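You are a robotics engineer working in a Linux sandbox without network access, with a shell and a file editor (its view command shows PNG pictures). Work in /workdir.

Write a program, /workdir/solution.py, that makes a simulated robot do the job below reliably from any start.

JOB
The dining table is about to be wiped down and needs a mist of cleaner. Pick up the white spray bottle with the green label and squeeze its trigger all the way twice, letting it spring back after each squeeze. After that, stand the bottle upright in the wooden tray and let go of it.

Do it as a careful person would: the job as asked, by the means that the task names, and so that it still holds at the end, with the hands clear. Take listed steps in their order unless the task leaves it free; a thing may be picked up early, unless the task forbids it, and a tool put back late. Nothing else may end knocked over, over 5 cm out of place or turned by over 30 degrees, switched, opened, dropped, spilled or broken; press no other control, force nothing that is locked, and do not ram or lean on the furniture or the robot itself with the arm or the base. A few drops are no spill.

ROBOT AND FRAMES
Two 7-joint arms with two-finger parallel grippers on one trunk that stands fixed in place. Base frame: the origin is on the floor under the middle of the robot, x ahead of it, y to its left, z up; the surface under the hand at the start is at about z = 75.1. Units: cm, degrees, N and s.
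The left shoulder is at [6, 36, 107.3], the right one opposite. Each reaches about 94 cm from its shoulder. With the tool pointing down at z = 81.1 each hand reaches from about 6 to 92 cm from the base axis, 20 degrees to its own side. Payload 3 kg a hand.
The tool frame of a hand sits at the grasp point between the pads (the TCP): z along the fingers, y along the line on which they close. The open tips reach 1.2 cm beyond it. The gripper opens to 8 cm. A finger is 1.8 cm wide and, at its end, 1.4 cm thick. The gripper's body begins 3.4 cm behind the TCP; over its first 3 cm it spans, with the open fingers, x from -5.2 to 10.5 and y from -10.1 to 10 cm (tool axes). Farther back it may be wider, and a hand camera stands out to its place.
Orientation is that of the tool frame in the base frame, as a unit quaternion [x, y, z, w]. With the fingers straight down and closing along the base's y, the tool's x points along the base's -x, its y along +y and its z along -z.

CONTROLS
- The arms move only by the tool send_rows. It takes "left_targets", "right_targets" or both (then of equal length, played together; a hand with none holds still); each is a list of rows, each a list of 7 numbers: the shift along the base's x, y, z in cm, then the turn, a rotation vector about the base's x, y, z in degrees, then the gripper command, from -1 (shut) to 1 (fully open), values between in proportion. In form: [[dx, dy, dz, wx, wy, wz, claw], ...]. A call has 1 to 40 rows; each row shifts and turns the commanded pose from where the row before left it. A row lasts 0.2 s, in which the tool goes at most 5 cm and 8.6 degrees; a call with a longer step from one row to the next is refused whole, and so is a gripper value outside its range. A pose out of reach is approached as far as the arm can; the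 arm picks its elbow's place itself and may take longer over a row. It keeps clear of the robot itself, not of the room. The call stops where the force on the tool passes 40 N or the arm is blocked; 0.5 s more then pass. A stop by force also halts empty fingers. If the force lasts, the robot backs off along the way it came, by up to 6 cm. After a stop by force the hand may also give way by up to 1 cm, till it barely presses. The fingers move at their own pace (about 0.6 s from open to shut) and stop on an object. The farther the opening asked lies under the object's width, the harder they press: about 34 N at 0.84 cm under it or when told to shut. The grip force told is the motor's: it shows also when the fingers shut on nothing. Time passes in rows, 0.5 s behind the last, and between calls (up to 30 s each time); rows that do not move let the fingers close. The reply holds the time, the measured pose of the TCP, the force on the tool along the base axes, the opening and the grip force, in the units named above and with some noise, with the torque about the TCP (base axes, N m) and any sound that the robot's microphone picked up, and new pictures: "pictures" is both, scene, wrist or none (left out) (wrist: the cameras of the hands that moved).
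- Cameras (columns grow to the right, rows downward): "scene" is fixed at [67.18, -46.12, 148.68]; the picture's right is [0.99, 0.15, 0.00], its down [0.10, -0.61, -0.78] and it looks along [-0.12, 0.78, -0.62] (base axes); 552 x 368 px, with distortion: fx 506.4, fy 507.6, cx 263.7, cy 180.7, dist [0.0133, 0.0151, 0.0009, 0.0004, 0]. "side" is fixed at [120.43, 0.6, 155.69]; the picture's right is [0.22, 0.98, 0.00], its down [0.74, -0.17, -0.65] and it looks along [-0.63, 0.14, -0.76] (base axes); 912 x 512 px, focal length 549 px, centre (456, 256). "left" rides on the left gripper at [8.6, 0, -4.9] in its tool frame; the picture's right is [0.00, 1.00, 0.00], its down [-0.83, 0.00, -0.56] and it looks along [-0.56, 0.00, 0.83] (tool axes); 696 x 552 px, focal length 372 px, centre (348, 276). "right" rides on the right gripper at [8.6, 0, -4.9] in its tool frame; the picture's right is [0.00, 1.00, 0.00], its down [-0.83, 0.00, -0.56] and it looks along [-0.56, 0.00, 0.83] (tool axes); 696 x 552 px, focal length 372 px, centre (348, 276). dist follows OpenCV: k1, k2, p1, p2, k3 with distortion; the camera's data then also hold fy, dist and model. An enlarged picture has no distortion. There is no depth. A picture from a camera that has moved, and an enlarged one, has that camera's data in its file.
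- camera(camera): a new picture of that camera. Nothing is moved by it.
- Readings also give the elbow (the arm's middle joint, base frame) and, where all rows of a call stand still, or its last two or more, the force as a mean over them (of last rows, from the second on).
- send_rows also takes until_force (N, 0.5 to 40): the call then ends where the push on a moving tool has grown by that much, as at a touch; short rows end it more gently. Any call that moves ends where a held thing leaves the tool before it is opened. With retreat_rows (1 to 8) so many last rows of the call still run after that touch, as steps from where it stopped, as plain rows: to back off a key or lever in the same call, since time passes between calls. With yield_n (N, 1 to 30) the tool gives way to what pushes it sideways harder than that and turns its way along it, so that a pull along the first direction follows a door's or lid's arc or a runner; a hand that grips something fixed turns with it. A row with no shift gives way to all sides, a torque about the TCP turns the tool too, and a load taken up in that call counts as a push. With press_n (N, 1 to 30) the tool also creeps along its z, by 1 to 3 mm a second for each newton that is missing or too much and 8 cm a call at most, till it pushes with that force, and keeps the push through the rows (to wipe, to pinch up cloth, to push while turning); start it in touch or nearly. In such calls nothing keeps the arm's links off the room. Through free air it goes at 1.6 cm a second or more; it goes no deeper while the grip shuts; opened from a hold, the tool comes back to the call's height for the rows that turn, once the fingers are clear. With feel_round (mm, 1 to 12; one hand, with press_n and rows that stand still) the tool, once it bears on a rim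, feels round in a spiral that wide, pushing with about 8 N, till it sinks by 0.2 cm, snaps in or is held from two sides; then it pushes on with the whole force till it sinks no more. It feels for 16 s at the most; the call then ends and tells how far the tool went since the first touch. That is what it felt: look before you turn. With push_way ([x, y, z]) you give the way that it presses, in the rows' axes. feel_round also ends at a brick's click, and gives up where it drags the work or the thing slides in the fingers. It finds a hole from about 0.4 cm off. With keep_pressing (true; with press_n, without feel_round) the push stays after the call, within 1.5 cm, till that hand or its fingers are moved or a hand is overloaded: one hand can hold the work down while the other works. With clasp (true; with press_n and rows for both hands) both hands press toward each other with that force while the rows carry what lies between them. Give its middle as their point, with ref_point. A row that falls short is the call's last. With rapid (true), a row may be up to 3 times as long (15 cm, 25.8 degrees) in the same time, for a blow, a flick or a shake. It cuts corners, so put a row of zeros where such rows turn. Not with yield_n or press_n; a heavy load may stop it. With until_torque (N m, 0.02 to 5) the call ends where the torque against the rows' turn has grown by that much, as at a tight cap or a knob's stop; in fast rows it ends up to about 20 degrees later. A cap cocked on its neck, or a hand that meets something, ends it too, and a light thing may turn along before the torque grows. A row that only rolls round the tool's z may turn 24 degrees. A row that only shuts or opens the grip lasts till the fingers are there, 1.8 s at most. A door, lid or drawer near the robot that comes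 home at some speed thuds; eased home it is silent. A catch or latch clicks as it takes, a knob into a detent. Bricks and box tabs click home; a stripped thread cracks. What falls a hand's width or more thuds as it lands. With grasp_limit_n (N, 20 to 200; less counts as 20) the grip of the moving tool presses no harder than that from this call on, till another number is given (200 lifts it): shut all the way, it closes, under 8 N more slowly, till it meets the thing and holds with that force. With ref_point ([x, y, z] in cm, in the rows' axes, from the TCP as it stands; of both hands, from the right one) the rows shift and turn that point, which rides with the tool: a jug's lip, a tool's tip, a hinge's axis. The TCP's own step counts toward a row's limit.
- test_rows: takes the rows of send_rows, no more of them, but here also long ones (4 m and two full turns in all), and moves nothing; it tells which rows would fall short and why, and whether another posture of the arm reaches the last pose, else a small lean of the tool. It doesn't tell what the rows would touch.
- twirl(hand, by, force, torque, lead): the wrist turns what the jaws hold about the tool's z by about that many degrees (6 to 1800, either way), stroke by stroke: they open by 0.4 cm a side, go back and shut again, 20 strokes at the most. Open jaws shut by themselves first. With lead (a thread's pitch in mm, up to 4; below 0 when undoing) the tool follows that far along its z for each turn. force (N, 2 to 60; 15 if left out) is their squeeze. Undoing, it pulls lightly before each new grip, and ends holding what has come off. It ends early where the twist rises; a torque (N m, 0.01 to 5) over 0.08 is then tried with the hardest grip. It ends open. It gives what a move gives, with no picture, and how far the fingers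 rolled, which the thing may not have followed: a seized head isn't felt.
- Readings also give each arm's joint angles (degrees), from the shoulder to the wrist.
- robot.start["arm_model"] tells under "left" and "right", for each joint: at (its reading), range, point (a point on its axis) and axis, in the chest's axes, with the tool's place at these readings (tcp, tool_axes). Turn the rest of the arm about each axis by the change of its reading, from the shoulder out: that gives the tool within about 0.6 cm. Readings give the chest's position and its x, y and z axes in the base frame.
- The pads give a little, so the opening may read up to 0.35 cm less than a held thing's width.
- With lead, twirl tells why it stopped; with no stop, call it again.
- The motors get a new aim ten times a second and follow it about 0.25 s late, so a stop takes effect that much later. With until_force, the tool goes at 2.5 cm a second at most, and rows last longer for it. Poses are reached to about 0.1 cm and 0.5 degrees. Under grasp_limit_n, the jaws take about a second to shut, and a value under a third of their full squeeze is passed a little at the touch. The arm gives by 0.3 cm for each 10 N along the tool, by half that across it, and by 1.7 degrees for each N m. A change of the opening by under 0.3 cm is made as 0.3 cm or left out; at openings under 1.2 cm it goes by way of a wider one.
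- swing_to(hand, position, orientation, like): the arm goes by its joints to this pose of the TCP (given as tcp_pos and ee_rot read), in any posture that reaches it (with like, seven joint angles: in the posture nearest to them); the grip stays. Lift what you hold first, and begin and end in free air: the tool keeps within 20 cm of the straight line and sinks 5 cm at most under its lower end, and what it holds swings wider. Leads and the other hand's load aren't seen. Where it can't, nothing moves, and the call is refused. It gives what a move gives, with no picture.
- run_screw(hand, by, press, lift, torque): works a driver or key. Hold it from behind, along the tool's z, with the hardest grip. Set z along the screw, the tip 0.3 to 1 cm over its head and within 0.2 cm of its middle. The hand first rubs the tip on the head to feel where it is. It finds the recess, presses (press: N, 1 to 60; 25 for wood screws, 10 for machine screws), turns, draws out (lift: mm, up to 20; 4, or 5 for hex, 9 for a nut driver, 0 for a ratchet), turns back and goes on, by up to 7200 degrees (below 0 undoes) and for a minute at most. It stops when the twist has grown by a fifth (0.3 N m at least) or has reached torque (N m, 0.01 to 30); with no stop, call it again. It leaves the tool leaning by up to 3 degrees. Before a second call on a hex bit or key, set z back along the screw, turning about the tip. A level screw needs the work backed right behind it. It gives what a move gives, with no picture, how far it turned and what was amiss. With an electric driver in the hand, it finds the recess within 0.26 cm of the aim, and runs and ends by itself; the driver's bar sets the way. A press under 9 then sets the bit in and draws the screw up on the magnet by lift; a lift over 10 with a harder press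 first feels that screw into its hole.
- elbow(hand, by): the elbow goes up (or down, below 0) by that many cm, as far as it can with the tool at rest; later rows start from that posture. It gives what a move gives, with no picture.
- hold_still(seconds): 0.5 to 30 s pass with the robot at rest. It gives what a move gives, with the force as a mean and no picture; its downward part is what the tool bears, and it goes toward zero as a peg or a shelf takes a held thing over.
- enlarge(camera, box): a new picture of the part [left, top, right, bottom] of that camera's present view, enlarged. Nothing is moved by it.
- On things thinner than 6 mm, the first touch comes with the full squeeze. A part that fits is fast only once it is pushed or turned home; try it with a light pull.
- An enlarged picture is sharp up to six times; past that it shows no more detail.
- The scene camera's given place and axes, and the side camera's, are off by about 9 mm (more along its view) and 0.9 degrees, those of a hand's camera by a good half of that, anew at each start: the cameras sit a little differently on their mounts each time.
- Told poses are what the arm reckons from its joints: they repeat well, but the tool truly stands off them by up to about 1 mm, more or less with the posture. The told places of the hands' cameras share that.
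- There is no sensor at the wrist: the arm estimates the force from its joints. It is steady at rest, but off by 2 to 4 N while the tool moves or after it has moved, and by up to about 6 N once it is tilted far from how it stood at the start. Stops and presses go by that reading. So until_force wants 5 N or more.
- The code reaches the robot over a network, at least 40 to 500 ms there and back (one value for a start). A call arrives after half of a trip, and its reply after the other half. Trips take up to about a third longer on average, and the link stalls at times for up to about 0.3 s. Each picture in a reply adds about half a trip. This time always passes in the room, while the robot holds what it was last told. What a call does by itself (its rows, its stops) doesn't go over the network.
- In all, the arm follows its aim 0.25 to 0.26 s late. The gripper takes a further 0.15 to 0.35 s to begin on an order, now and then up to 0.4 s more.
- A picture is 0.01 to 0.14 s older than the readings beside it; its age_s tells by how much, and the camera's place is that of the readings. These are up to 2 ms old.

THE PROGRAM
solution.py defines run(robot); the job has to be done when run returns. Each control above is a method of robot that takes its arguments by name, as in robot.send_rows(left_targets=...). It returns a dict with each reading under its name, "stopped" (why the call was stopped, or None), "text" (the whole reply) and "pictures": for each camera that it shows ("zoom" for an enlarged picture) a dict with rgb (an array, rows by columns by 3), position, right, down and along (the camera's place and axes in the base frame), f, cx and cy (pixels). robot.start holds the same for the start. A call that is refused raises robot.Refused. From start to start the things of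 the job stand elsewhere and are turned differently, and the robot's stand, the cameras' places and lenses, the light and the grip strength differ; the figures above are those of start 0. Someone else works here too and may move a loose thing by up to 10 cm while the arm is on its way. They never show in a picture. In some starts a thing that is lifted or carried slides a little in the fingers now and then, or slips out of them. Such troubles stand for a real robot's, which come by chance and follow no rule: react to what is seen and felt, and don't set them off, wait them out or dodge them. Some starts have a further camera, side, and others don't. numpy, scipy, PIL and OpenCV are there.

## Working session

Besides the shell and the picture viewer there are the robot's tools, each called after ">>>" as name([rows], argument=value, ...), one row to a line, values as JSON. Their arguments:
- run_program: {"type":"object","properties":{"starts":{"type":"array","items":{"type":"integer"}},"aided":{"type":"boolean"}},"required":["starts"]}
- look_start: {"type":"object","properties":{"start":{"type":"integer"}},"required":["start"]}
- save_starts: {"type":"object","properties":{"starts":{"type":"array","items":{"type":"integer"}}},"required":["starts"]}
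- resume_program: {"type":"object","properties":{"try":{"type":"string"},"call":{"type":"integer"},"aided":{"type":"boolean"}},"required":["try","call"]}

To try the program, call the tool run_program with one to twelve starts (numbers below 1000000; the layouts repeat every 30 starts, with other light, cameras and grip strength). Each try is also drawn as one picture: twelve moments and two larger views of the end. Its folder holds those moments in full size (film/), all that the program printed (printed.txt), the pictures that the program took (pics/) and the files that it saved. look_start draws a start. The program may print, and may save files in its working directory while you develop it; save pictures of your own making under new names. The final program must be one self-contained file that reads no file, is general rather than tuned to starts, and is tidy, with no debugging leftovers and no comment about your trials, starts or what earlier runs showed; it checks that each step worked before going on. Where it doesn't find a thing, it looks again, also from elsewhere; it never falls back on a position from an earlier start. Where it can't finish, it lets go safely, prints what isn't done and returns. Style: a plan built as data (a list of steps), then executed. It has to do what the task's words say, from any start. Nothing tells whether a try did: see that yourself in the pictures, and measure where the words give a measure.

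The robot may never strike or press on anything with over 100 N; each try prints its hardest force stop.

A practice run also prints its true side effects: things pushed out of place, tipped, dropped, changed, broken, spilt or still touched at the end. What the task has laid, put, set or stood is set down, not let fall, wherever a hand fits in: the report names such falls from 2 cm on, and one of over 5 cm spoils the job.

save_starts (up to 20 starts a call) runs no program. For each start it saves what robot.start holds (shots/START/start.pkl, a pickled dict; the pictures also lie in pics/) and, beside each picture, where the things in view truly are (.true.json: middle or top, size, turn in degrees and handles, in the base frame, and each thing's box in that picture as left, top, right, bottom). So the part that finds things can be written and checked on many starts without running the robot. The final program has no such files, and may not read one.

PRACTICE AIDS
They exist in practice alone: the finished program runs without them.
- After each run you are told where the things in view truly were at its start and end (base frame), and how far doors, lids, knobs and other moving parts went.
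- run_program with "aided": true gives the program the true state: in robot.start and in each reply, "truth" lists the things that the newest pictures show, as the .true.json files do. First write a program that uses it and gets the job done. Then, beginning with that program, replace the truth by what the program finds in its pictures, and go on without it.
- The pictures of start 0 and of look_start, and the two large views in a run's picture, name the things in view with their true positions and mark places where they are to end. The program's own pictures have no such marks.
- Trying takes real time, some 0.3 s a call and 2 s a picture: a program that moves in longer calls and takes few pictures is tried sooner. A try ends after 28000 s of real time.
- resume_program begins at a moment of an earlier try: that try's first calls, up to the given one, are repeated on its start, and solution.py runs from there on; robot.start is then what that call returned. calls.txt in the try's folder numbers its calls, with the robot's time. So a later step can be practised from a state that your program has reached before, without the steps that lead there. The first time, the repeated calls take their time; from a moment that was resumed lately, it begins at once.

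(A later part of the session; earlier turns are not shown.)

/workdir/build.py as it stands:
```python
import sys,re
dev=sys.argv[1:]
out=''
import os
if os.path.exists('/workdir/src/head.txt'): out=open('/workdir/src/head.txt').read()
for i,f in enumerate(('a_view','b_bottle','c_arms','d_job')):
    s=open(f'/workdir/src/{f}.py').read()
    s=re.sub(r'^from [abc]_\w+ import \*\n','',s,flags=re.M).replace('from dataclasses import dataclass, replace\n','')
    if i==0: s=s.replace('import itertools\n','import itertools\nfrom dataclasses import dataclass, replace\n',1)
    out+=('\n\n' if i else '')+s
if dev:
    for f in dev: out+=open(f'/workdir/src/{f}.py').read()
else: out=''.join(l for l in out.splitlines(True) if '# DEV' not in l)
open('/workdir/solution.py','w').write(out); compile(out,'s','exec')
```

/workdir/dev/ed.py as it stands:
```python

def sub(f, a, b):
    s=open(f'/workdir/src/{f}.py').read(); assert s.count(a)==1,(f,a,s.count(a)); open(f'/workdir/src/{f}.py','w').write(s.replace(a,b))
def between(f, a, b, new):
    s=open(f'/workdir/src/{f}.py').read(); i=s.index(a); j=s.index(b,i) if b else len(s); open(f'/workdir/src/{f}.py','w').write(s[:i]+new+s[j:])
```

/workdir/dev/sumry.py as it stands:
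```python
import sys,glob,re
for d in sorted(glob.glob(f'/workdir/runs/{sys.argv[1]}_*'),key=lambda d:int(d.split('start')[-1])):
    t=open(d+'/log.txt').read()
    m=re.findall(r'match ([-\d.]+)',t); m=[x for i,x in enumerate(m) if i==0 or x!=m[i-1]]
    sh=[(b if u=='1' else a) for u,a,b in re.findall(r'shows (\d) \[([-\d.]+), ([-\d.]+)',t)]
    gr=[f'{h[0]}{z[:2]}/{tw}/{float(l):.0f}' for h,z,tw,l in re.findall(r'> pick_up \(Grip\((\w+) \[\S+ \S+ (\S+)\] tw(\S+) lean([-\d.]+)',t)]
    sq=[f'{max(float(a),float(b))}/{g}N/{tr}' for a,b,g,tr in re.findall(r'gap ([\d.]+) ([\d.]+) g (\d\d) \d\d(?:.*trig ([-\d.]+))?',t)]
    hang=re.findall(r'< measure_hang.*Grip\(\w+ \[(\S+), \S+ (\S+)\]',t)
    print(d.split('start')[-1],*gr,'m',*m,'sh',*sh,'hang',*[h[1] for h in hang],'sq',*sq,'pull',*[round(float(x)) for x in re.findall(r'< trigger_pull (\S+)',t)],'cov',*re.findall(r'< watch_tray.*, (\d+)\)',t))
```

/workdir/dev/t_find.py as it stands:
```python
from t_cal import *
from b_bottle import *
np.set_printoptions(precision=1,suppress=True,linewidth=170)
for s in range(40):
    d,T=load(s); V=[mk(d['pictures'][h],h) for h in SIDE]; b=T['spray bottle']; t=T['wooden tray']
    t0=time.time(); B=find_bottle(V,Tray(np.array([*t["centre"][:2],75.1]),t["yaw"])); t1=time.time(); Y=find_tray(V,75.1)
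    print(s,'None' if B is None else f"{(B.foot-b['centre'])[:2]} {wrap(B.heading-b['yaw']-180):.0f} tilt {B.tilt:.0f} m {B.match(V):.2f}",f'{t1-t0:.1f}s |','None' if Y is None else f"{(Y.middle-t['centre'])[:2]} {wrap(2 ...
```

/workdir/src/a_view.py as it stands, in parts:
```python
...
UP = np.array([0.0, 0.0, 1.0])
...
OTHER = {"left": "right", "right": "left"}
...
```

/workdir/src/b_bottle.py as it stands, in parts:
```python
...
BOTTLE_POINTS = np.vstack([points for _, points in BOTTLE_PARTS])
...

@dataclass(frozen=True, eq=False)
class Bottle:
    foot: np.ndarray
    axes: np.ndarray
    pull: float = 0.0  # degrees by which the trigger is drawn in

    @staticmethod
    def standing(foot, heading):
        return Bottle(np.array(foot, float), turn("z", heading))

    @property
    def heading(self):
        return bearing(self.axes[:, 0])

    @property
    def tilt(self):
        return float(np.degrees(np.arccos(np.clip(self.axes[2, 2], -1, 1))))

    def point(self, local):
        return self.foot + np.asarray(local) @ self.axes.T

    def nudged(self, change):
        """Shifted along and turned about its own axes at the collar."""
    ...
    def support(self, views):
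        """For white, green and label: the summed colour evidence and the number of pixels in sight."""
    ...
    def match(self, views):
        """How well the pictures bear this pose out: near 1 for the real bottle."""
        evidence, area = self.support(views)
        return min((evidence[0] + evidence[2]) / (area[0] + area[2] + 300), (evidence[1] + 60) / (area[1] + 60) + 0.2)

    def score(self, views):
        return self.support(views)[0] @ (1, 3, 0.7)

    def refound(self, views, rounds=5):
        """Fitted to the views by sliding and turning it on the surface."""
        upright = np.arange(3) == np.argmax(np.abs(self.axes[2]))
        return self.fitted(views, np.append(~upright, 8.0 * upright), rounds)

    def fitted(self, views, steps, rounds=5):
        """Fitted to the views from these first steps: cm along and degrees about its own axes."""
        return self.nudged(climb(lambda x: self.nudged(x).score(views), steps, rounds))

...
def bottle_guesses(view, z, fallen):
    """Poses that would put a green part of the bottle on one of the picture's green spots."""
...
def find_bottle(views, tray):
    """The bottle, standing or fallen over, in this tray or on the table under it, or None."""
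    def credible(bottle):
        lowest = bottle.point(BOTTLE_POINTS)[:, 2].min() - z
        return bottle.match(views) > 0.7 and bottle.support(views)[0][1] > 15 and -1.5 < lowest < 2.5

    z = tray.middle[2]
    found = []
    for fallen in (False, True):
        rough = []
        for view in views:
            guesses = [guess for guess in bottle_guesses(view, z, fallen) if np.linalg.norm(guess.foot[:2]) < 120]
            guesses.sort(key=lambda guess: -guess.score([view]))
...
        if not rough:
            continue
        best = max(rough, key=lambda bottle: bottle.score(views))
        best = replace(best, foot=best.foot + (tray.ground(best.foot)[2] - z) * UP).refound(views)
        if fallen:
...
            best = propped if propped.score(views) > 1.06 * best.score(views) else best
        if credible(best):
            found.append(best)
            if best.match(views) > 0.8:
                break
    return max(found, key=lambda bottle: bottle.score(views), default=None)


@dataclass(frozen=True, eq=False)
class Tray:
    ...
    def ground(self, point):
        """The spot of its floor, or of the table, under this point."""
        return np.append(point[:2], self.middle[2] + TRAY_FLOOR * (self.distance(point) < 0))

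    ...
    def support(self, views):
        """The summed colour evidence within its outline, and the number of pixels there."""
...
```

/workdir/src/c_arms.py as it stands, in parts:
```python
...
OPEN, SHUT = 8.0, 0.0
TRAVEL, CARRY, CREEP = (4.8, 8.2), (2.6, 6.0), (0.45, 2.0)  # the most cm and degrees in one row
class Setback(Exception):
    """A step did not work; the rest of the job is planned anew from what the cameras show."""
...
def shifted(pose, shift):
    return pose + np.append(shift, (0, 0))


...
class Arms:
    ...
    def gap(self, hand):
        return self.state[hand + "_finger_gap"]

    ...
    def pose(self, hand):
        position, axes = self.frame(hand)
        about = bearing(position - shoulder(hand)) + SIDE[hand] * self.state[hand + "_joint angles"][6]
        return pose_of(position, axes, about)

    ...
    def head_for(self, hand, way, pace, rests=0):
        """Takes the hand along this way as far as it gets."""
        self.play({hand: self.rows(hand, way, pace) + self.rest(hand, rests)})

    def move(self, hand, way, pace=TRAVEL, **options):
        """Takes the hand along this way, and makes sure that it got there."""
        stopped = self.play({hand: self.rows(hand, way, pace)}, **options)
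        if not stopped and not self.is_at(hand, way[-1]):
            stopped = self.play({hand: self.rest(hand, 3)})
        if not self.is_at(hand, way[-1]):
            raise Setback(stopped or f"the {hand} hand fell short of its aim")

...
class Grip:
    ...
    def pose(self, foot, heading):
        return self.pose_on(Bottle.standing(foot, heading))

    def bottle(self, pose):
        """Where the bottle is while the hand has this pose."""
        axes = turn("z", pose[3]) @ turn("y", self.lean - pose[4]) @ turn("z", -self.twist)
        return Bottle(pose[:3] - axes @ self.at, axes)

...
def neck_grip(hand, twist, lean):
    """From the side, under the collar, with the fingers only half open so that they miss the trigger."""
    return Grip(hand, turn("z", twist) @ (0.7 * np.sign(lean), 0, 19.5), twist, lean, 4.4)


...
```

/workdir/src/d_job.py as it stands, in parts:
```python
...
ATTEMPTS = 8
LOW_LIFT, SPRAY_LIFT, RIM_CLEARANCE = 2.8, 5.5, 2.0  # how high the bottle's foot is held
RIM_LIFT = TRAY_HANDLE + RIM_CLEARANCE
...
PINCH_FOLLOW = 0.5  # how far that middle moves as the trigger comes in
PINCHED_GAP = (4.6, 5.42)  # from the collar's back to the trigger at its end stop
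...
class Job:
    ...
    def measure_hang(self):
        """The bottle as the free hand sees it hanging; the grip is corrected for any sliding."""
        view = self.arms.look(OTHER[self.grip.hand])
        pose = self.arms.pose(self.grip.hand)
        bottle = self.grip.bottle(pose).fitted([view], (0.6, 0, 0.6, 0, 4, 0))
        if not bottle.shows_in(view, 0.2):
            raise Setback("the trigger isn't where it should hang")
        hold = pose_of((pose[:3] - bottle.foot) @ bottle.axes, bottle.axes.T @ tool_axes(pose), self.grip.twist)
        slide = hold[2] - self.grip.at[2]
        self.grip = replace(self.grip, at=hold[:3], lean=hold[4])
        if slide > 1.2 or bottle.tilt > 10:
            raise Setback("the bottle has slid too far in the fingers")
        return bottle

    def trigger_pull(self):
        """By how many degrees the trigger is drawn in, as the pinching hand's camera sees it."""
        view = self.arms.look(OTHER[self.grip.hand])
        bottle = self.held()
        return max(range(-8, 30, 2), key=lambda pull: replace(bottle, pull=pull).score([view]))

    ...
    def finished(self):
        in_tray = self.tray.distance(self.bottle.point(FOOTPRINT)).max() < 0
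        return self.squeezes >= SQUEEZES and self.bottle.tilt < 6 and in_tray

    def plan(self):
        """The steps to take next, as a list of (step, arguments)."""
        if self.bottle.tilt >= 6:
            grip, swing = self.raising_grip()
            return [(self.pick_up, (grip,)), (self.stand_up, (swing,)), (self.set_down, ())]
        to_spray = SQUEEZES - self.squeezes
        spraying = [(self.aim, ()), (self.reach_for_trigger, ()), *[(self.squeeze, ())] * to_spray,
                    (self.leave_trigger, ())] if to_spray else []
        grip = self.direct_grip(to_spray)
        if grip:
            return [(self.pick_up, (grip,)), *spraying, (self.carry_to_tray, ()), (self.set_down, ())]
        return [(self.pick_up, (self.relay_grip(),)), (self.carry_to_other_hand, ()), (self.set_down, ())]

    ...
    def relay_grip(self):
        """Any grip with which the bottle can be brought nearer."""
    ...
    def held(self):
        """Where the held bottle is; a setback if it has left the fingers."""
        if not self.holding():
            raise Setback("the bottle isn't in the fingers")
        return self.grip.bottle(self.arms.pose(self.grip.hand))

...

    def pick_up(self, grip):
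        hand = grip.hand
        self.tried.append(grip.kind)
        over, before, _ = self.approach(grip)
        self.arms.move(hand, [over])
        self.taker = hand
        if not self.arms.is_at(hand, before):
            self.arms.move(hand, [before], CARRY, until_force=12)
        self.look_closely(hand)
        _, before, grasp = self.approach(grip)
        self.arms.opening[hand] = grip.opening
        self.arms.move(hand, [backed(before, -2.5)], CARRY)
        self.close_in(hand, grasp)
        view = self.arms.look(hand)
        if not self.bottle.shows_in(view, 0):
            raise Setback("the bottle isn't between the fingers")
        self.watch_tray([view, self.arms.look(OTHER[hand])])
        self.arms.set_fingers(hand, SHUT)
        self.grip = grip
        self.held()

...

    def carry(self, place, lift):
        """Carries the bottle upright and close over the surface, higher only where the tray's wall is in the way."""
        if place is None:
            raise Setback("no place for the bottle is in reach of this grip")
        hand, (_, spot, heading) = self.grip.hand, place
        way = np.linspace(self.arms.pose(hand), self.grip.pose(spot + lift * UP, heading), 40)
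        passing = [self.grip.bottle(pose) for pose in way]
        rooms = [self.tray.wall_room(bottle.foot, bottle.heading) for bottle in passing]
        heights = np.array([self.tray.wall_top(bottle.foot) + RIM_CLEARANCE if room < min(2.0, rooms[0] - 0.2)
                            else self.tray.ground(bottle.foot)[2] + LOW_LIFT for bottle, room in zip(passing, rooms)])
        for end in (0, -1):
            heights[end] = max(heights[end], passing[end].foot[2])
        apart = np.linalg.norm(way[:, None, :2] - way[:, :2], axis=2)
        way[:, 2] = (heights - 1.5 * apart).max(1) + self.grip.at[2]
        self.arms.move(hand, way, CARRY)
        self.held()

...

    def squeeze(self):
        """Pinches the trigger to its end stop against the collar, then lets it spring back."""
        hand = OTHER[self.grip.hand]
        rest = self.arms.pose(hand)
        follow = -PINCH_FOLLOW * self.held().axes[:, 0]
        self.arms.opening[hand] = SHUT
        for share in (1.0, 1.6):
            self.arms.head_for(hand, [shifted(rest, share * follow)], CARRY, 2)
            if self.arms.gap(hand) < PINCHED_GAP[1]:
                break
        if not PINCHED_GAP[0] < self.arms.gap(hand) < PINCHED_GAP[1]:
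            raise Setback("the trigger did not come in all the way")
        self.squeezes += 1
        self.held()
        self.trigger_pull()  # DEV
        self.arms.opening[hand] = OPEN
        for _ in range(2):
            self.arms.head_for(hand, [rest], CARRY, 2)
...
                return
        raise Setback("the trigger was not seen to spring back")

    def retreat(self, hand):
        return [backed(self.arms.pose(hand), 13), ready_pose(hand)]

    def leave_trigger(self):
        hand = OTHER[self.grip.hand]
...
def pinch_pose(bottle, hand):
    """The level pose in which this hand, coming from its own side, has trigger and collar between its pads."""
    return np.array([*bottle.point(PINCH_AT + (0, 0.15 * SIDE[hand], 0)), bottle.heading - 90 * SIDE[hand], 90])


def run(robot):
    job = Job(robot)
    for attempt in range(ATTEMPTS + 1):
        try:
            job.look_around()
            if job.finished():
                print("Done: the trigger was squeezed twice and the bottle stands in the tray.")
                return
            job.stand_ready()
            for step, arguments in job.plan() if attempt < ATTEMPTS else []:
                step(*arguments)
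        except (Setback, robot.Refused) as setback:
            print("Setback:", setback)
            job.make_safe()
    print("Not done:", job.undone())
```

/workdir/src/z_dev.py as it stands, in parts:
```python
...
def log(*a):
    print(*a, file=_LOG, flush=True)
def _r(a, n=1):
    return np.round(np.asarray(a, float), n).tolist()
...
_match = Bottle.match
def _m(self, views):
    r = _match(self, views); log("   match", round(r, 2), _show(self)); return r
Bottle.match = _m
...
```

```bash
cd /workdir; ./lg 010_start22 | grep -v -e PIC -e watch_tray -e '> look' -e 'l\[48' -e 'l\[47.9' -e 'l\[56' -e 'l\[55.9' -e match -e shows -e TEST -e SETBACK -e make_safe| cut -c1-140 | sed -n '3,48p'; ./lg 010_start21 | grep -B3 'gap 0.*STOP' | cut -c1-130
```

```text
< look_around None (Bottle(mid [50.89,6.45,88.57] h-49.5 t0.0),Tray([62.8,32.9] 7),75.1,44.6,740)
> pick_up (Grip(left [0,0,25] tw0 lean0.0))
   22.2 l[50.9,6.5,108.1] n13 F [-1,1,1] [1,-1,0] gap 8.0 8.0 g 0 0  B[51,6.1,88.6] h-49 t0
   24.1 l[50.9,6.5,105.1] n4 F [-1,0,2] [0,-1,0] gap 8.0 8.0 g 0 0  B[51,6.1,88.6] h-49 t0
   27.6 l[50.9,6.4,100.1] n14 F [-1,0,1] [1,-0,0] gap 8.0 8.0 g 0 0  B[51,6.1,88.6] h-49 t0
   30.3 l[50.9,6.4,100.1] n1 F [-2,0,1] [1,-0,0] gap 2.4 8.0 g 20 0  B[51,6.2,88.6] h-50 t0
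< pick_up None Bottle(mid [50.89,6.45,88.57] h-49.5 t0.0)
> carry ((7.4,[72,6,75.1],0),5.5)
   32.7 l[57.8,6.3,103.1] n12 F [-1,1,1] [2,1,-1] gap 0.0 8.0 g 16 0  B[53.3,8.2,88.7] h-44 t16 STOP 5 (left hand): the held thing left the 
   33.6 r[48,-54,122] n1 F [-1,1,2] [2,1,-1] gap 0.0 8.0 g 16 0  B[53.2,8.2,88.7] h-44 t16
   35.3 l[57.7,6.3,103.1] n1 F [-1,1,0] [2,1,-1] gap 8.0 8.0 g 0 0  B[66.9,11.7,79.3] h-57 t85
   37.0 l[57.7,6.3,110.6] n5 F [0,2,-0] [2,1,-1] gap 8.0 8.0 g 0 0  B[66.9,11.7,79.3] h-57 t85
< look_around None (Bottle(mid [66.94,11.8,79.34] h-58.4 t86.0),Tray([62.7,33.7] 7),75.1,44.6,740)
> pick_up (Grip(left [0.15,0.68,19.5] tw77 lean82.0))
   49.9 l[72.6,15.2,108.6] n14 F [-1,1,1] [1,-0,-2] gap 8.0 8.0 g 0 0  B[66.9,11.7,79.3] h-57 t85
   59.5 l[72.5,15,86.5] n11 F [-0,1,1] [0,1,-0] gap 8.0 8.0 g 0 0  B[66.9,11.7,79.3] h-57 t85
   62.1 l[72.4,15.1,84] n3 F [-1,0,1] [0,1,-0] gap 4.39 8.0 g 0 0  B[66.9,11.7,79.3] h-57 t85
   65.6 l[72.1,14.8,79] n14 F [-1,1,2] [1,1,-0] gap 4.39 8.0 g 0 0  B[67.2,11.2,77.8] h-63 t91
   68.2 l[72.2,14.6,79.2] n1 F [1,-2,2] [1,1,-1] gap 2.9 8.0 g 20 0  B[66.9,11.5,77.8] h-62 t91
< pick_up None Bottle(mid [66.94,11.8,79.34] h-58.4 t86.0)
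> stand_up (0)
   69.7 l[73,15.3,83.7] n17 F [-1,0,0] [-0,1,-1] gap 0.0 8.0 g 14 0  B[67.3,12,77.9] h-63 t91 STOP 4 (left hand): the held thing left the to
   70.6 r[48,-54.1,122.1] n1 F [-1,0,0] [-1,1,-1] gap 0.0 8.0 g 13 0  B[67.3,12,77.9] h-63 t91
   71.9 l[73,15.3,83.6] n1 F [-1,1,0] [-1,1,-1] gap 4.37 8.0 g 0 0  B[67.3,12,77.9] h-63 t91
   75.1 l[71.8,14.6,109.3] n12 F [-1,0,0] [-0,0,-1] gap 4.37 8.0 g 0 0  B[67.3,12,77.9] h-63 t91
< look_around None (Bottle(mid [67.15,12.07,77.95] h-63.2 t90.0),Tray([62.5,34] 8),75.1,44.6,740)
> pick_up (Grip(left [-0,0.7,19.5] tw-270 lean82.0))
   87.3 l[73.4,15.2,109] n14 F [-0,1,1] [-0,-1,2] gap 7.96 8.0 g 0 0  B[67.3,12,77.9] h-63 t91
   97.7 l[73.4,15.2,84.8] n12 F [0,-0,1] [0,-0,2] gap 7.96 8.0 g 0 0  B[67.3,12,77.9] h-63 t91
   99.5 l[73.1,15.1,82.2] n3 F [0,1,3] [0,-0,2] gap 4.37 8.0 g 0 0  B[67.3,12,77.9] h-63 t91
   103.0 l[72.5,14.7,77.3] n14 F [-1,1,2] [0,-0,2] gap 4.37 8.0 g 0 0  B[67.4,11.7,77.8] h-65 t91
   105.5 l[72.5,14.7,77.3] n1 F [0,0,1] [0,-0,2] gap 2.97 8.0 g 20 0  B[67.3,11.9,77.8] h-63 t91
< pick_up None Bottle(mid [67.15,12.07,77.95] h-63.2 t90.0)
> stand_up (0)
   109.6 l[60.7,8.6,95.2] n17 F [-1,-3,-8] [1,-1,0] gap 2.95 8.0 g 20 0  B[60.3,8.2,89.1] h-61 t1
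> set_down ()
   111.3 l[60.7,8.6,95.1] n5 F [-2,-4,-8] [1,-1,0] gap 2.95 8.0 g 20 0  B[60.3,8.2,89] h-61 t1
   112.8 l[60.7,8.6,94.7] n7 F [-1,-4,-6] [1,-1,1] gap 2.95 8.0 g 20 0  B[60.3,8.2,88.6] h-61 t1 STOP 4 (left hand): force
   114.6 l[60.6,8.6,94.7] n5 F [-3,-5,4] [1,-1,1] gap 2.95 8.0 g 20 0  B[60.3,8.2,88.6] h-61 t1
   116.5 l[60.6,8.6,94.7] n1 F [-2,-4,-0] [1,-0,0] gap 4.46 8.0 g 0 0  B[60.1,7.6,88.6] h-53 t0
   120.0 l[54,5.3,117] n14 F [-2,-5,-1] [0,-0,0] gap 4.46 8.0 g 0 0  B[60.1,7.6,88.6] h-53 t0
< look_around None (Bottle(mid [60.12,7.83,88.57] h-54.0 t0.0),Tray([62.6,34.2] 8),75.1,44.6,740)
> pick_up (Grip(left [0,0,25] tw0 lean0.0))
   132.7 l[60.2,7.8,108.1] n13 F [0,1,0] [0,-1,-1] gap 8.0 8.0 g 0 0  B[60.1,7.6,88.6] h-53 t0
   134.6 l[60.1,7.8,105.1] n4 F [-0,0,0] [-0,-0,-2] gap 8.0 8.0 g 0 0  B[60.1,7.6,88.6] h-53 t0
   138.1 l[60.1,7.8,100] n14 F [0,1,1] [-0,-1,-0] gap 8.0 8.0 g 0 0  B[60.1,7.6,88.6] h-53 t0
   27.4 l[56.8,-0.6,100.1] n1 F [-1,-0,0] [0,1,0] gap 2.4 8.0 g 37 0  B[56.7,-0.4,88.6] h104 t0
< pick_up None Bottle(mid [56.81,-0.57,88.57] h103.7 t0.0)
> carry ((12.8,[74,4,75.1],0),5.5)
   30.8 l[66.2,1.9,103.4] n21 F [-0,-0,-1] [-1,1,-0] gap 0.0 8.0 g 26 0  B[62.6,1.7,88.7] h61 t4 STOP 12 (left hand): the held thi
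--
   55.8 l[63.3,1.3,100.5] n1 F [2,1,0] [0,3,1] gap 2.4 8.0 g 37 0  B[63.3,1.3,88.6] h60 t0
< pick_up None Bottle(mid [63.32,1.21,88.57] h60.2 t0.0)
> carry ((8.5,[78,0,75.1],0),5.5)
   57.9 l[67,0.9,103.4] n14 F [-1,-0,0] [0,3,1] gap 0.0 8.0 g 18 0  B[63.5,1.1,88.7] h58 t4 STOP 5 (left hand): the held thing lef
```

View /workdir/runs/010_start22/film.png

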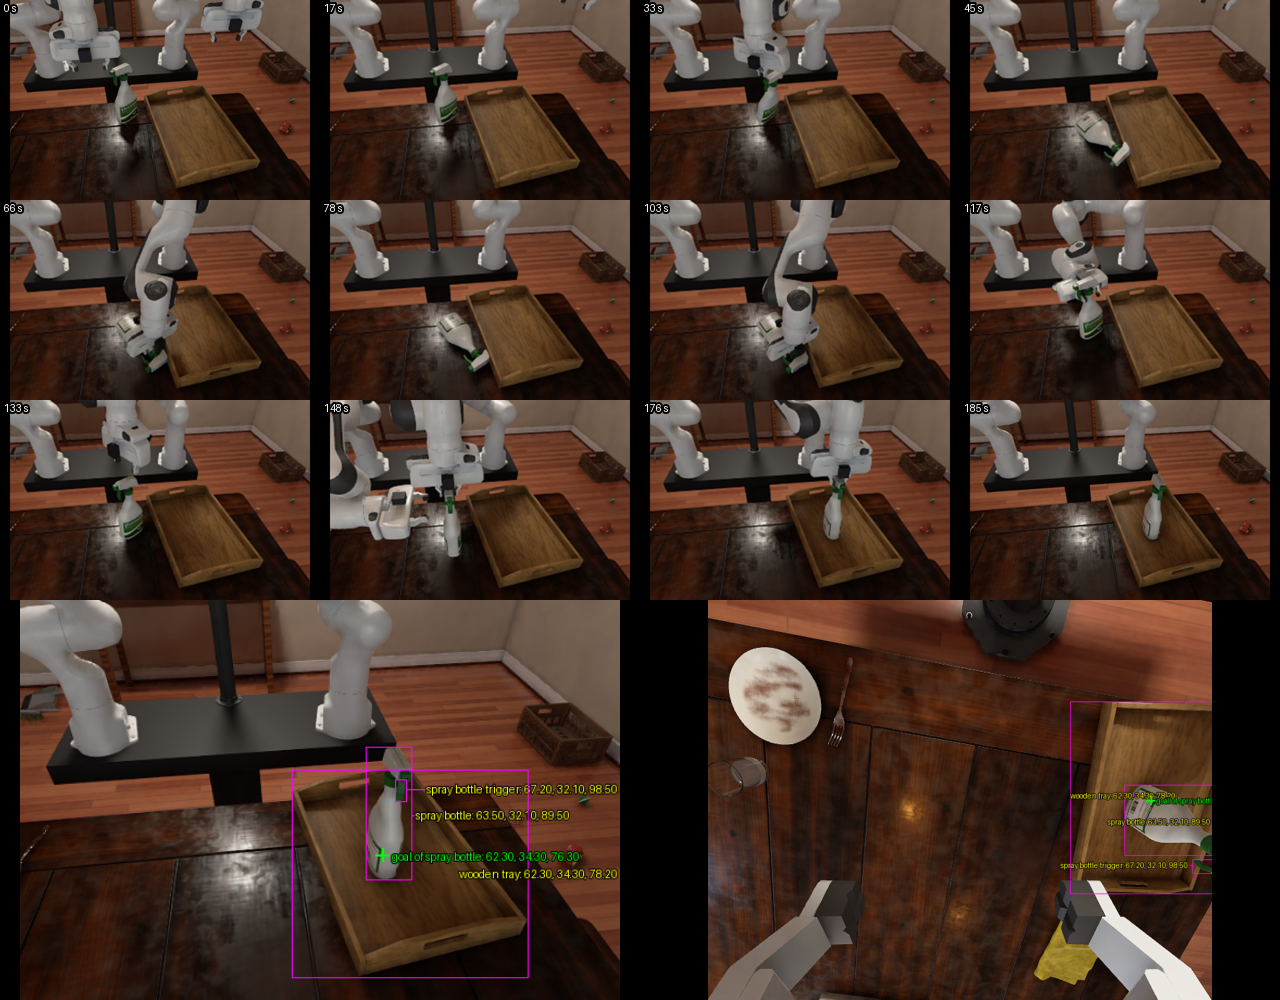

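```bash
cd /workdir; python3 - <<'E'
import sys,re; sys.path.insert(0,'dev')
from ed import *
sub('d_job','RIM_CLEARANCE = 2.8,','RIM_CLEARANCE = 3.7,')
sub('c_arms','0, 19.5)','0, 19.05)')
sub('d_job','''            return [(self.pick_up, (grip,)), *spraying, (self.carry_to_tray, ()), (self.set_down, ())]
        return [(self.pick_up, (self.relay_grip(),)), (self.carry_to_other_hand, ()), (self.set_down, ())]''',
'''            return [(self.grasp, grip), (self.lift,), *spraying, (self.carry_to_tray,), (self.set_down,)]
        return [(self.grasp, self.relay_grip()), (self.lift,), (self.carry_to_other_hand,), (self.set_down,)]''')
sub('d_job','[(self.pick_up, (grip,)), (self.stand_up, (swing,)), (self.set_down, ())]','[(self.grasp, grip), (self.stand_up, swing), (self.set_down,)]')
sub('d_job','''[(self.aim, ()), (self.reach_for_trigger, ()), *[(self.squeeze, ())] * to_spray,
                    (self.leave_trigger, ())]''','''[(self.aim,), (self.reach_for_trigger,), *[(self.squeeze,), (self.release_trigger,)] * to_spray,
                    (self.leave_trigger,)]''')
sub('d_job','as a list of (step, arguments)','as a list of (step, *arguments)')
sub('d_job','for step, arguments in','for step, *arguments in')
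sub('d_job','def pick_up(','def grasp(')
sub('d_job','''    def carry(self, place''','''    def lift(self):
        hand = self.grip.hand
        self.arms.move(hand, [shifted(self.arms.pose(hand), LOW_LIFT * UP)], CARRY)
        self.held()

    def carry(self, place''')
between('d_job','    def squeeze(self','    def retreat(','''    def squeeze(self):
        """Pinches the trigger to its end stop, with the other finger against the collar."""
        hand = OTHER[self.grip.hand]
        pinch = self.arms.pose(hand)
        follow = -PINCH_FOLLOW * self.held().axes[:, 0]
        self.arms.opening[hand] = SHUT
        for share in (1.0, 1.6):
            self.arms.head_for(hand, [shifted(pinch, share * follow)], CARRY, 2)
            if self.arms.gap(hand) < PINCHED_GAP[1]:
                break
        if not PINCHED_GAP[0] < self.arms.gap(hand) < PINCHED_GAP[1]:
            raise Setback("the trigger did not come in all the way")
        self.squeezes += 1
        self.held()
        self.trigger_pull()  # DEV

    def release_trigger(self):
        hand = OTHER[self.grip.hand]
        self.arms.opening[hand] = OPEN
        for _ in range(2):
            self.arms.head_for(hand, [pinch_pose(self.held(), hand)], CARRY, 2)
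            if self.arms.gap(hand) > OPEN - 0.5 and self.trigger_pull() < 10:
                return
        raise Setback("the trigger was not seen to spring back")

''')
s=open('src/z_dev.py').read().replace('pick_up','grasp'); s=s.replace('''r = _match(self, views); log("   match", round(r, 2),''','''r = _match(self, views); e, a = self.support(views); log("   match", round(r, 2), _r(e / (a + 1), 2), _r(a, 0),'''); open('src/z_dev.py','w').write(s)
s=open('dev/sumry.py').read().replace('pick_up','grasp'); open('dev/sumry.py','w').write(s)
between('b_bottle','    def credible(','@dataclass(frozen=True, eq=False)\nclass Tray','''    z = tray.middle[2]
    fits = []
    for fallen in (False, True):
        rough = []
        for view in views:
            guesses = [guess for guess in bottle_guesses(view, z, fallen) if np.linalg.norm(guess.foot[:2]) < 120]
            guesses.sort(key=lambda guess: -guess.score([view]))
            rough += [guess.refound([view], 2) for guess in guesses[:4]]
        if not rough:
            return None
        best = max(rough, key=lambda bottle: bottle.score(views))
        fits.append(replace(best, foot=best.foot + (tray.ground(best.foot)[2] - z) * UP).refound(views))
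        if fits[0].match(views) > 0.8:
            break
    best = max(fits, key=lambda bottle: bottle.score(views))
    if best.tilt > 0:
        propped = best.fitted(views, (0.5, 0.5, 0.5, 4, 4, 12), 4)
        best = propped if propped.score(views) > 1.06 * best.score(views) else best
    lowest = best.point(BOTTLE_POINTS)[:, 2].min() - z
    return best if best.match(views) > 0.7 and best.support(views)[0][1] > 15 and -1.5 < lowest < 2.5 else None


''')
sub('b_bottle','(area[1] + 60) + 0.2)','(area[1] + 60) + 0.4)')
sub('b_bottle','if best.tilt > 0:','if not best.upright:')
sub('b_bottle','''    def point(self, local):''','''    @property
    def upright(self):
        return self.tilt < 10

    def point(self, local):''')
sub('b_bottle','''        upright = np.arange(3) == np.argmax(np.abs(self.axes[2]))
        return self.fitted(views, np.append(~upright, 8.0 * upright), rounds)''','''        vertical = np.arange(3) == np.argmax(np.abs(self.axes[2]))
        return self.fitted(views, np.append(~vertical, 8.0 * vertical), rounds)''')
sub('d_job','self.bottle.tilt < 6 and','self.bottle.upright and')
sub('d_job','if self.bottle.tilt >= 6:','if not self.bottle.upright:')
sub('d_job','or bottle.tilt > 10:','or not bottle.upright:')
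E
python3 build.py z_dev; cd dev;  python3 t_find.py | cut -d'|' -f1 | sed 's/tilt//; s/ [0-9.]*s $//' | paste - - - - -
```

```text
0 [0.2 0.1] 0  0 m 0.93	1 [-0.5  0.1] -1  0 m 0.91	2 [0.8 0.4] -1  0 m 0.78	3 [-0.8  0.4] 1  0 m 0.91	4 [-0.7  0. ] -2  0 m 0.81
5 [-0.5 -0.7] -1  0 m 0.83	6 [ 0.1 -0.6] 0  0 m 0.83	7 [-0.5 -0.2] -1  0 m 0.83	8 [ 0.1 -0.5] 1  0 m 0.90	9 [ 0.3 -0.3] 1  0 m 0.86
10 [ 0.2 -0.7] -1  0 m 0.81	11 [ 0.3 -0.5] 2  0 m 0.77	12 [-0.8 -0.8] 0  0 m 0.90	13 None	14 None
15 [-0.1  0.4] -0  0 m 0.91	16 [ 0.2 -0.1] 2  0 m 0.95	17 [-0.  -1.4] 1  0 m 0.72	18 [ 0.  -0.1] -1  0 m 0.90	19 None
20 [-0.3 -0.6] 0  0 m 0.78	21 None	22 [ 0.7 -0.4] -3  0 m 0.78	23 None	24 [-0.1 -0.3] -0  0 m 0.82
25 None	26 None	27 None	28 [-0.2 -0.1] 0  0 m 0.90	29 [-0.6  0.1] -1  0 m 0.85
30 [ 0.7 -0.2] 3  0 m 0.85	31 [0.5 0.1] -2  0 m 0.96	32 [-0.2 -0.5] -1  0 m 0.77	33 None	34 [ 0.3 -0.5] -1  0 m 0.87
35 [-0.1  0.5] 3  0 m 0.92	36 [-0.3  0.9] -12  0 m 0.83	37 None	38 [-0. -0.] -1  0 m 0.93	39 [ 1.  -0.7] 1  0 m 0.94
```

>>> run_program(starts=[24,26,27,28,29,30,31,32,33,36,37,43], aided=true)

```text
start 24: the program ran to its end; ended at 109 s after 65 calls; force stops 0; side effects: none; picture: runs/011_start24/film.png
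truly, at the start (base frame, cm): spray bottle middle [74.3, -8.7, 88.6], turned -84.0 degrees; spray bottle trigger middle [73.9, -5.0, 97.6], turned to -0.0 degrees (shut 0.0, open 20.0); wooden tray middle [79.0, 27.2, 78.2], turned -93.0 degrees
truly, at the end (base frame, cm): spray bottle middle [80.2, 24.9, 89.5], turned 165.0 degrees; spray bottle trigger middle [83.7, 24.0, 98.5], turned to -0.0 degrees (shut 0.0, open 20.0); wooden tray middle [79.0, 27.2, 78.2], turned -93.0 degrees
truly, parts that move: spray bottle trigger turns from 0 (shut) to 20 (open) degrees: -0 at the start, -0 to 20 on the way, -0 at the end
Done: the trigger was squeezed twice and the bottle stands in the tray.

start 26: the program ran to its end; ended at 99 s after 65 calls; force stops 0; side effects: none; picture: runs/011_start26/film.png
truly, at the start (base frame, cm): spray bottle middle [73.7, -6.3, 88.6], turned -121.0 degrees; spray bottle trigger middle [75.6, -3.2, 97.6], turned to -0.0 degrees (shut 0.0, open 20.0); wooden tray middle [65.8, 34.0, 78.2], turned -19.0 degrees
truly, at the end (base frame, cm): spray bottle middle [67.3, 31.7, 89.5], turned -180.0 degrees; spray bottle trigger middle [71.0, 31.6, 98.5], turned to -0.0 degrees (shut 0.0, open 20.0); wooden tray middle [65.8, 34.0, 78.2], turned -19.0 degrees
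truly, parts that move: spray bottle trigger turns from 0 (shut) to 20 (open) degrees: -0 at the start, -0 to 20 on the way, -0 at the end
Done: the trigger was squeezed twice and the bottle stands in the tray.

start 27: the program ran to its end; ended at 72 s after 46 calls; force stops 0; side effects: none; picture: runs/011_start27/film.png
truly, at the start (base frame, cm): spray bottle middle [50.7, -14.1, 88.6], turned -1.0 degrees; spray bottle trigger middle [47.1, -14.1, 97.6], turned to -0.0 degrees (shut 0.0, open 20.0); wooden tray middle [62.2, 23.6, 78.2], turned 156.0 degrees
truly, at the end (base frame, cm): spray bottle middle [64.7, 20.9, 89.5], turned 165.0 degrees; spray bottle trigger middle [68.2, 19.9, 98.5], turned to -0.0 degrees (shut 0.0, open 20.0); wooden tray middle [62.2, 23.6, 78.2], turned 156.0 degrees
truly, parts that move: spray bottle trigger turns from 0 (shut) to 20 (open) degrees: -0 at the start, -0 to 20 on the way, -0 at the end
Done: the trigger was squeezed twice and the bottle stands in the tray.

start 28: the program ran to its end; ended at 82 s after 47 calls; force stops 0; side effects: none; picture: runs/011_start28/film.png
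truly, at the start (base frame, cm): spray bottle middle [50.4, -16.6, 88.6], turned -119.0 degrees; spray bottle trigger middle [52.2, -13.4, 97.6], turned to -0.0 degrees (shut 0.0, open 20.0); wooden tray middle [72.8, 32.8, 78.2], turned 46.0 degrees
truly, at the end (base frame, cm): spray bottle middle [73.4, 32.8, 89.5], turned 180.0 degrees; spray bottle trigger middle [77.0, 32.8, 98.5], turned to -0.0 degrees (shut 0.0, open 20.0); wooden tray middle [72.8, 32.8, 78.2], turned 46.0 degrees
truly, parts that move: spray bottle trigger turns from 0 (shut) to 20 (open) degrees: -0 at the start, -0 to 20 on the way, -0 at the end
Done: the trigger was squeezed twice and the bottle stands in the tray.

start 29: the program ran to its end; ended at 71 s after 46 calls; force stops 0; side effects: none; picture: runs/011_start29/film.png
truly, at the start (base frame, cm): spray bottle middle [64.8, -1.6, 88.6], turned 170.0 degrees; spray bottle trigger middle [68.5, -2.2, 97.6], turned to -0.0 degrees (shut 0.0, open 20.0); wooden tray middle [76.3, 35.4, 78.2], turned -6.0 degrees
truly, at the end (base frame, cm): spray bottle middle [76.8, 33.3, 89.5], turned 180.0 degrees; spray bottle trigger middle [80.5, 33.3, 98.5], turned to -0.0 degrees (shut 0.0, open 20.0); wooden tray middle [76.3, 35.4, 78.2], turned -6.0 degrees
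truly, parts that move: spray bottle trigger turns from 0 (shut) to 20 (open) degrees: -0 at the start, -0 to 20 on the way, -0 at the end
Done: the trigger was squeezed twice and the bottle stands in the tray.

start 30: the program ran to its end; ended at 131 s after 69 calls; force stops 0; side effects: none; picture: runs/011_start30/film.png
truly, at the start (base frame, cm): spray bottle middle [56.7, 2.0, 88.6], turned 80.0 degrees; spray bottle trigger middle [56.0, -1.7, 97.6], turned to -0.0 degrees (shut 0.0, open 20.0); wooden tray middle [78.5, 28.9, 78.2], turned 90.0 degrees
truly, at the end (base frame, cm): spray bottle middle [79.6, 27.0, 89.5], turned 180.0 degrees; spray bottle trigger middle [83.2, 27.0, 98.5], turned to -0.0 degrees (shut 0.0, open 20.0); wooden tray middle [78.5, 28.9, 78.2], turned 90.0 degrees
truly, parts that move: spray bottle trigger turns from 0 (shut) to 20 (open) degrees: -0 at the start, -0 to 20 on the way, -0 at the end
Setback: stopped in row 15 (left hand): the held thing left the tool; the commanded pose is now the measured one
Done: the trigger was squeezed twice and the bottle stands in the tray.

start 31: the program ran to its end; ended at 114 s after 71 calls; force stops 0; side effects: spray tipped; picture: runs/011_start31/film.png
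truly, at the start (base frame, cm): spray bottle middle [47.6, -21.2, 88.6], turned -175.0 degrees; spray bottle trigger middle [51.3, -20.9, 97.6], turned to -0.0 degrees (shut 0.0, open 20.0); wooden tray middle [65.6, 15.7, 78.2], turned 2.0 degrees; dirty fork middle [52.0, -48.0, 76.2], turned -8.0 degrees
truly, at the end (base frame, cm): spray bottle middle [90.2, -4.7, 77.8], turned 100.0 degrees; spray bottle trigger middle [99.8, -6.8, 77.6], turned to -0.0 degrees (shut 0.0, open 20.0); wooden tray middle [65.6, 15.9, 78.2], turned 3.0 degrees
truly, parts that move: spray bottle trigger turns from 0 (shut) to 20 (open) degrees: -0 at the start, -0 to 20 on the way, -0 at the end
Setback: stopped in row 4 (right hand): the held thing left the tool; the commanded pose is now the measured one
Setback: the bottle has fallen over, out of reach
Setback: the bottle has fallen over, out of reach
Setback: the bottle has fallen over, out of reach
Setback: the bottle has fallen over, out of reach
Setback: the bottle has fallen over, out of reach
Setback: the bottle has fallen over, out of reach
Setback: the bottle has fallen over, out of reach
Not done: standing the bottle in the tray

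start 32: the program ran to its end; ended at 167 s after 86 calls; force stops 0; side effects: none; picture: runs/011_start32/film.png
truly, at the start (base frame, cm): spray bottle middle [59.8, -1.4, 88.6], turned 34.0 degrees; spray bottle trigger middle [56.8, -3.4, 97.6], turned to -0.0 degrees (shut 0.0, open 20.0); wooden tray middle [74.2, 33.5, 78.2], turned 83.0 degrees; dirty fork middle [52.0, -34.7, 76.2], turned -8.0 degrees
truly, at the end (base frame, cm): spray bottle middle [74.9, 31.8, 89.5], turned -180.0 degrees; spray bottle trigger middle [78.6, 31.8, 98.5], turned to -0.0 degrees (shut 0.0, open 20.0); wooden tray middle [74.2, 33.5, 78.2], turned 83.0 degrees
truly, parts that move: spray bottle trigger turns from 0 (shut) to 20 (open) degrees: -0 at the start, -0 to 20 on the way, -0 at the end
Setback: the bottle isn't in the fingers
Setback: stopped in row 7 (left hand): the held thing left the tool; the commanded pose is now the measured one
Done: the trigger was squeezed twice and the bottle stands in the tray.

start 33: the program ran to its end; ended at 157 s after 103 calls; force stops 0; side effects: none; picture: runs/011_start33/film.png
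truly, at the start (base frame, cm): spray bottle middle [54.6, -23.5, 88.6], turned 143.0 degrees; spray bottle trigger middle [57.5, -25.7, 97.6], turned to -0.0 degrees (shut 0.0, open 20.0); wooden tray middle [63.7, 8.2, 78.2], turned 26.0 degrees
truly, at the end (base frame, cm): spray bottle middle [66.0, 6.0, 89.5], turned -180.0 degrees; spray bottle trigger middle [69.7, 6.1, 98.5], turned to -0.0 degrees (shut 0.0, open 20.0); wooden tray middle [63.7, 8.2, 78.2], turned 26.0 degrees
truly, parts that move: spray bottle trigger turns from 0 (shut) to 20 (open) degrees: -0 at the start, -0 to 20 on the way, -0 at the end
Setback: the bottle has slid too far in the fingers
Setback: the bottle isn't in the fingers
Setback: the bottle isn't in the fingers
Done: the trigger was squeezed twice and the bottle stands in the tray.

start 36: the program ran to its end; ended at 92 s after 46 calls; force stops 0; side effects: none; picture: runs/011_start36/film.png
truly, at the start (base frame, cm): spray bottle middle [54.6, -2.0, 88.6], turned 26.0 degrees; spray bottle trigger middle [51.3, -3.6, 97.6], turned to -0.0 degrees (shut 0.0, open 20.0); wooden tray middle [74.5, 23.8, 78.2], turned -8.0 degrees; dirty fork middle [57.0, -43.1, 76.2], turned -8.0 degrees
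truly, at the end (base frame, cm): spray bottle middle [75.1, 22.2, 89.5], turned -180.0 degrees; spray bottle trigger middle [78.7, 22.3, 98.5], turned to -0.0 degrees (shut 0.0, open 20.0); wooden tray middle [74.5, 23.8, 78.2], turned -8.0 degrees
truly, parts that move: spray bottle trigger turns from 0 (shut) to 20 (open) degrees: -0 at the start, -0 to 20 on the way, -0 at the end
Done: the trigger was squeezed twice and the bottle stands in the tray.

start 37: the program ran to its end; ended at 76 s after 47 calls; force stops 0; side effects: none; picture: runs/011_start37/film.png
truly, at the start (base frame, cm): spray bottle middle [72.8, -0.6, 88.6], turned 128.0 degrees; spray bottle trigger middle [75.0, -3.5, 97.6], turned to -0.0 degrees (shut 0.0, open 20.0); wooden tray middle [65.8, 29.5, 78.2], turned -16.0 degrees
truly, at the end (base frame, cm): spray bottle middle [67.6, 27.2, 89.5], turned 180.0 degrees; spray bottle trigger middle [71.2, 27.2, 98.5], turned to -0.0 degrees (shut 0.0, open 20.0); wooden tray middle [65.8, 29.5, 78.2], turned -16.0 degrees
truly, parts that move: spray bottle trigger turns from 0 (shut) to 20 (open) degrees: -0 at the start, -0 to 20 on the way, -0 at the end
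Done: the trigger was squeezed twice and the bottle stands in the tray.

start 43: the program ran to its end; ended at 76 s after 46 calls; force stops 0; side effects: none; picture: runs/011_start43/film.png
truly, at the start (base frame, cm): spray bottle middle [80.7, -23.7, 88.6], turned -145.0 degrees; spray bottle trigger middle [83.7, -21.6, 97.6], turned to -0.0 degrees (shut 0.0, open 20.0); wooden tray middle [65.0, 16.5, 78.2], turned -84.0 degrees; dirty fork middle [52.0, -47.8, 76.2], turned -8.0 degrees
truly, at the end (base frame, cm): spray bottle middle [66.3, 10.7, 89.5], turned -180.0 degrees; spray bottle trigger middle [70.0, 10.7, 98.5], turned to -0.0 degrees (shut 0.0, open 20.0); wooden tray middle [65.0, 16.5, 78.2], turned -84.0 degrees
truly, parts that move: spray bottle trigger turns from 0 (shut) to 20 (open) degrees: -0 at the start, -0 to 20 on the way, -0 at the end
Done: the trigger was squeezed twice and the bottle stands in the tray.
```

```bash
cd /workdir; python3 dev/sumry.py 011
```

```text
24 r25/0/0 l25/0/0 m 0.84 0.83 0.87 sh 1.0 0.78 1.0 0.8 0.78 hang 25.01 sq 5.26/37N/20.0 5.3/37N/20.0 pull 20 -2 18 -2 cov 93 68 71 92
26 r25/0/0 l25/0/0 m 0.8 0.83 0.91 sh 0.99 0.69 0.99 0.97 0.78 hang 24.89 sq 5.31/34N/20.0 5.34/34N/20.0 pull 22 0 22 0 cov 96 81 84 86
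27 l25/0/0 m 0.86 0.88 sh 0.97 0.9 0.81 hang 25.03 sq 5.27/39N/20.0 5.27/39N/20.0 pull 20 0 20 -2 cov 64 92 97
28 l25/180/0 m 0.84 0.88 sh 0.91 0.59 0.74 hang 24.97 sq 5.28/38N/20.0 5.3/39N/20.0 pull 22 2 22 2 cov 55 84 87
29 l25/0/0 m 0.86 0.76 sh 0.99 0.95 0.75 hang 25.04 sq 5.28/35N/20.0 5.3/35N/20.0 pull 20 0 20 -2 cov 76 91 96
30 l25/0/0 l25/0/0 m 0.93 0.89 0.5 0.65 0.83 sh 0.98 0.71 0.98 0.87 0.78 hang 25.0 sq 5.26/34N/20.0 5.31/34N/20.0 pull 20 -2 20 -2 cov 94 69 90 95
31 r25/0/0 m 0.8 0.08 0.89 0.2 0.87 0.01 0.89 0.16 0.9 0.14 0.9 0.17 0.86 0.11 0.9 0.02 0.9 sh 1.0 0.99 0.8 hang 24.75 sq 5.32/28N/20.0 5.32/28N/20.0 pull 20 0 20 0 cov 91 95
32 l25/0/0 l25/0/0 l25/0/15 m 0.87 0.9 0.54 0.69 0.71 sh 0.95 0.74 0.94 0.73 0.96 0.81 0.86 hang 25.28 sq 5.29/30N/20.0 5.28/30N/20.0 pull 20 2 22 2 cov 51 45 56 81 88
33 r25/0/0 r25/0/0 r25/180/0 r25/180/0 m 0.82 0.81 0.78 0.79 0.76 sh 0.99 0.9 0.76 0.99 0.79 0.99 0.94 0.98 0.93 0.75 hang 25.08 sq 5.25/25N/20.0 5.29/24N/20.0 pull 20 -2 20 -2 cov 97 96 96 91 89 92 70
36 l25/0/0 m 0.9 0.83 sh 0.99 0.84 0.75 hang 25.18 sq 5.3/29N/20.0 5.27/29N/20.0 pull 20 0 20 -2 cov 73 88 97
37 l25/0/15 m 0.9 0.88 sh 0.97 0.91 0.77 hang 25.33 sq 5.25/45N/20.0 5.28/45N/20.0 pull 22 2 20 2 cov 77 84 87
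43 r25/0/0 m 0.77 0.8 sh 0.99 0.73 0.82 hang 25.03 sq 5.28/32N/20.0 5.32/33N/20.0 pull 20 0 20 0 cov 85 87 77
```

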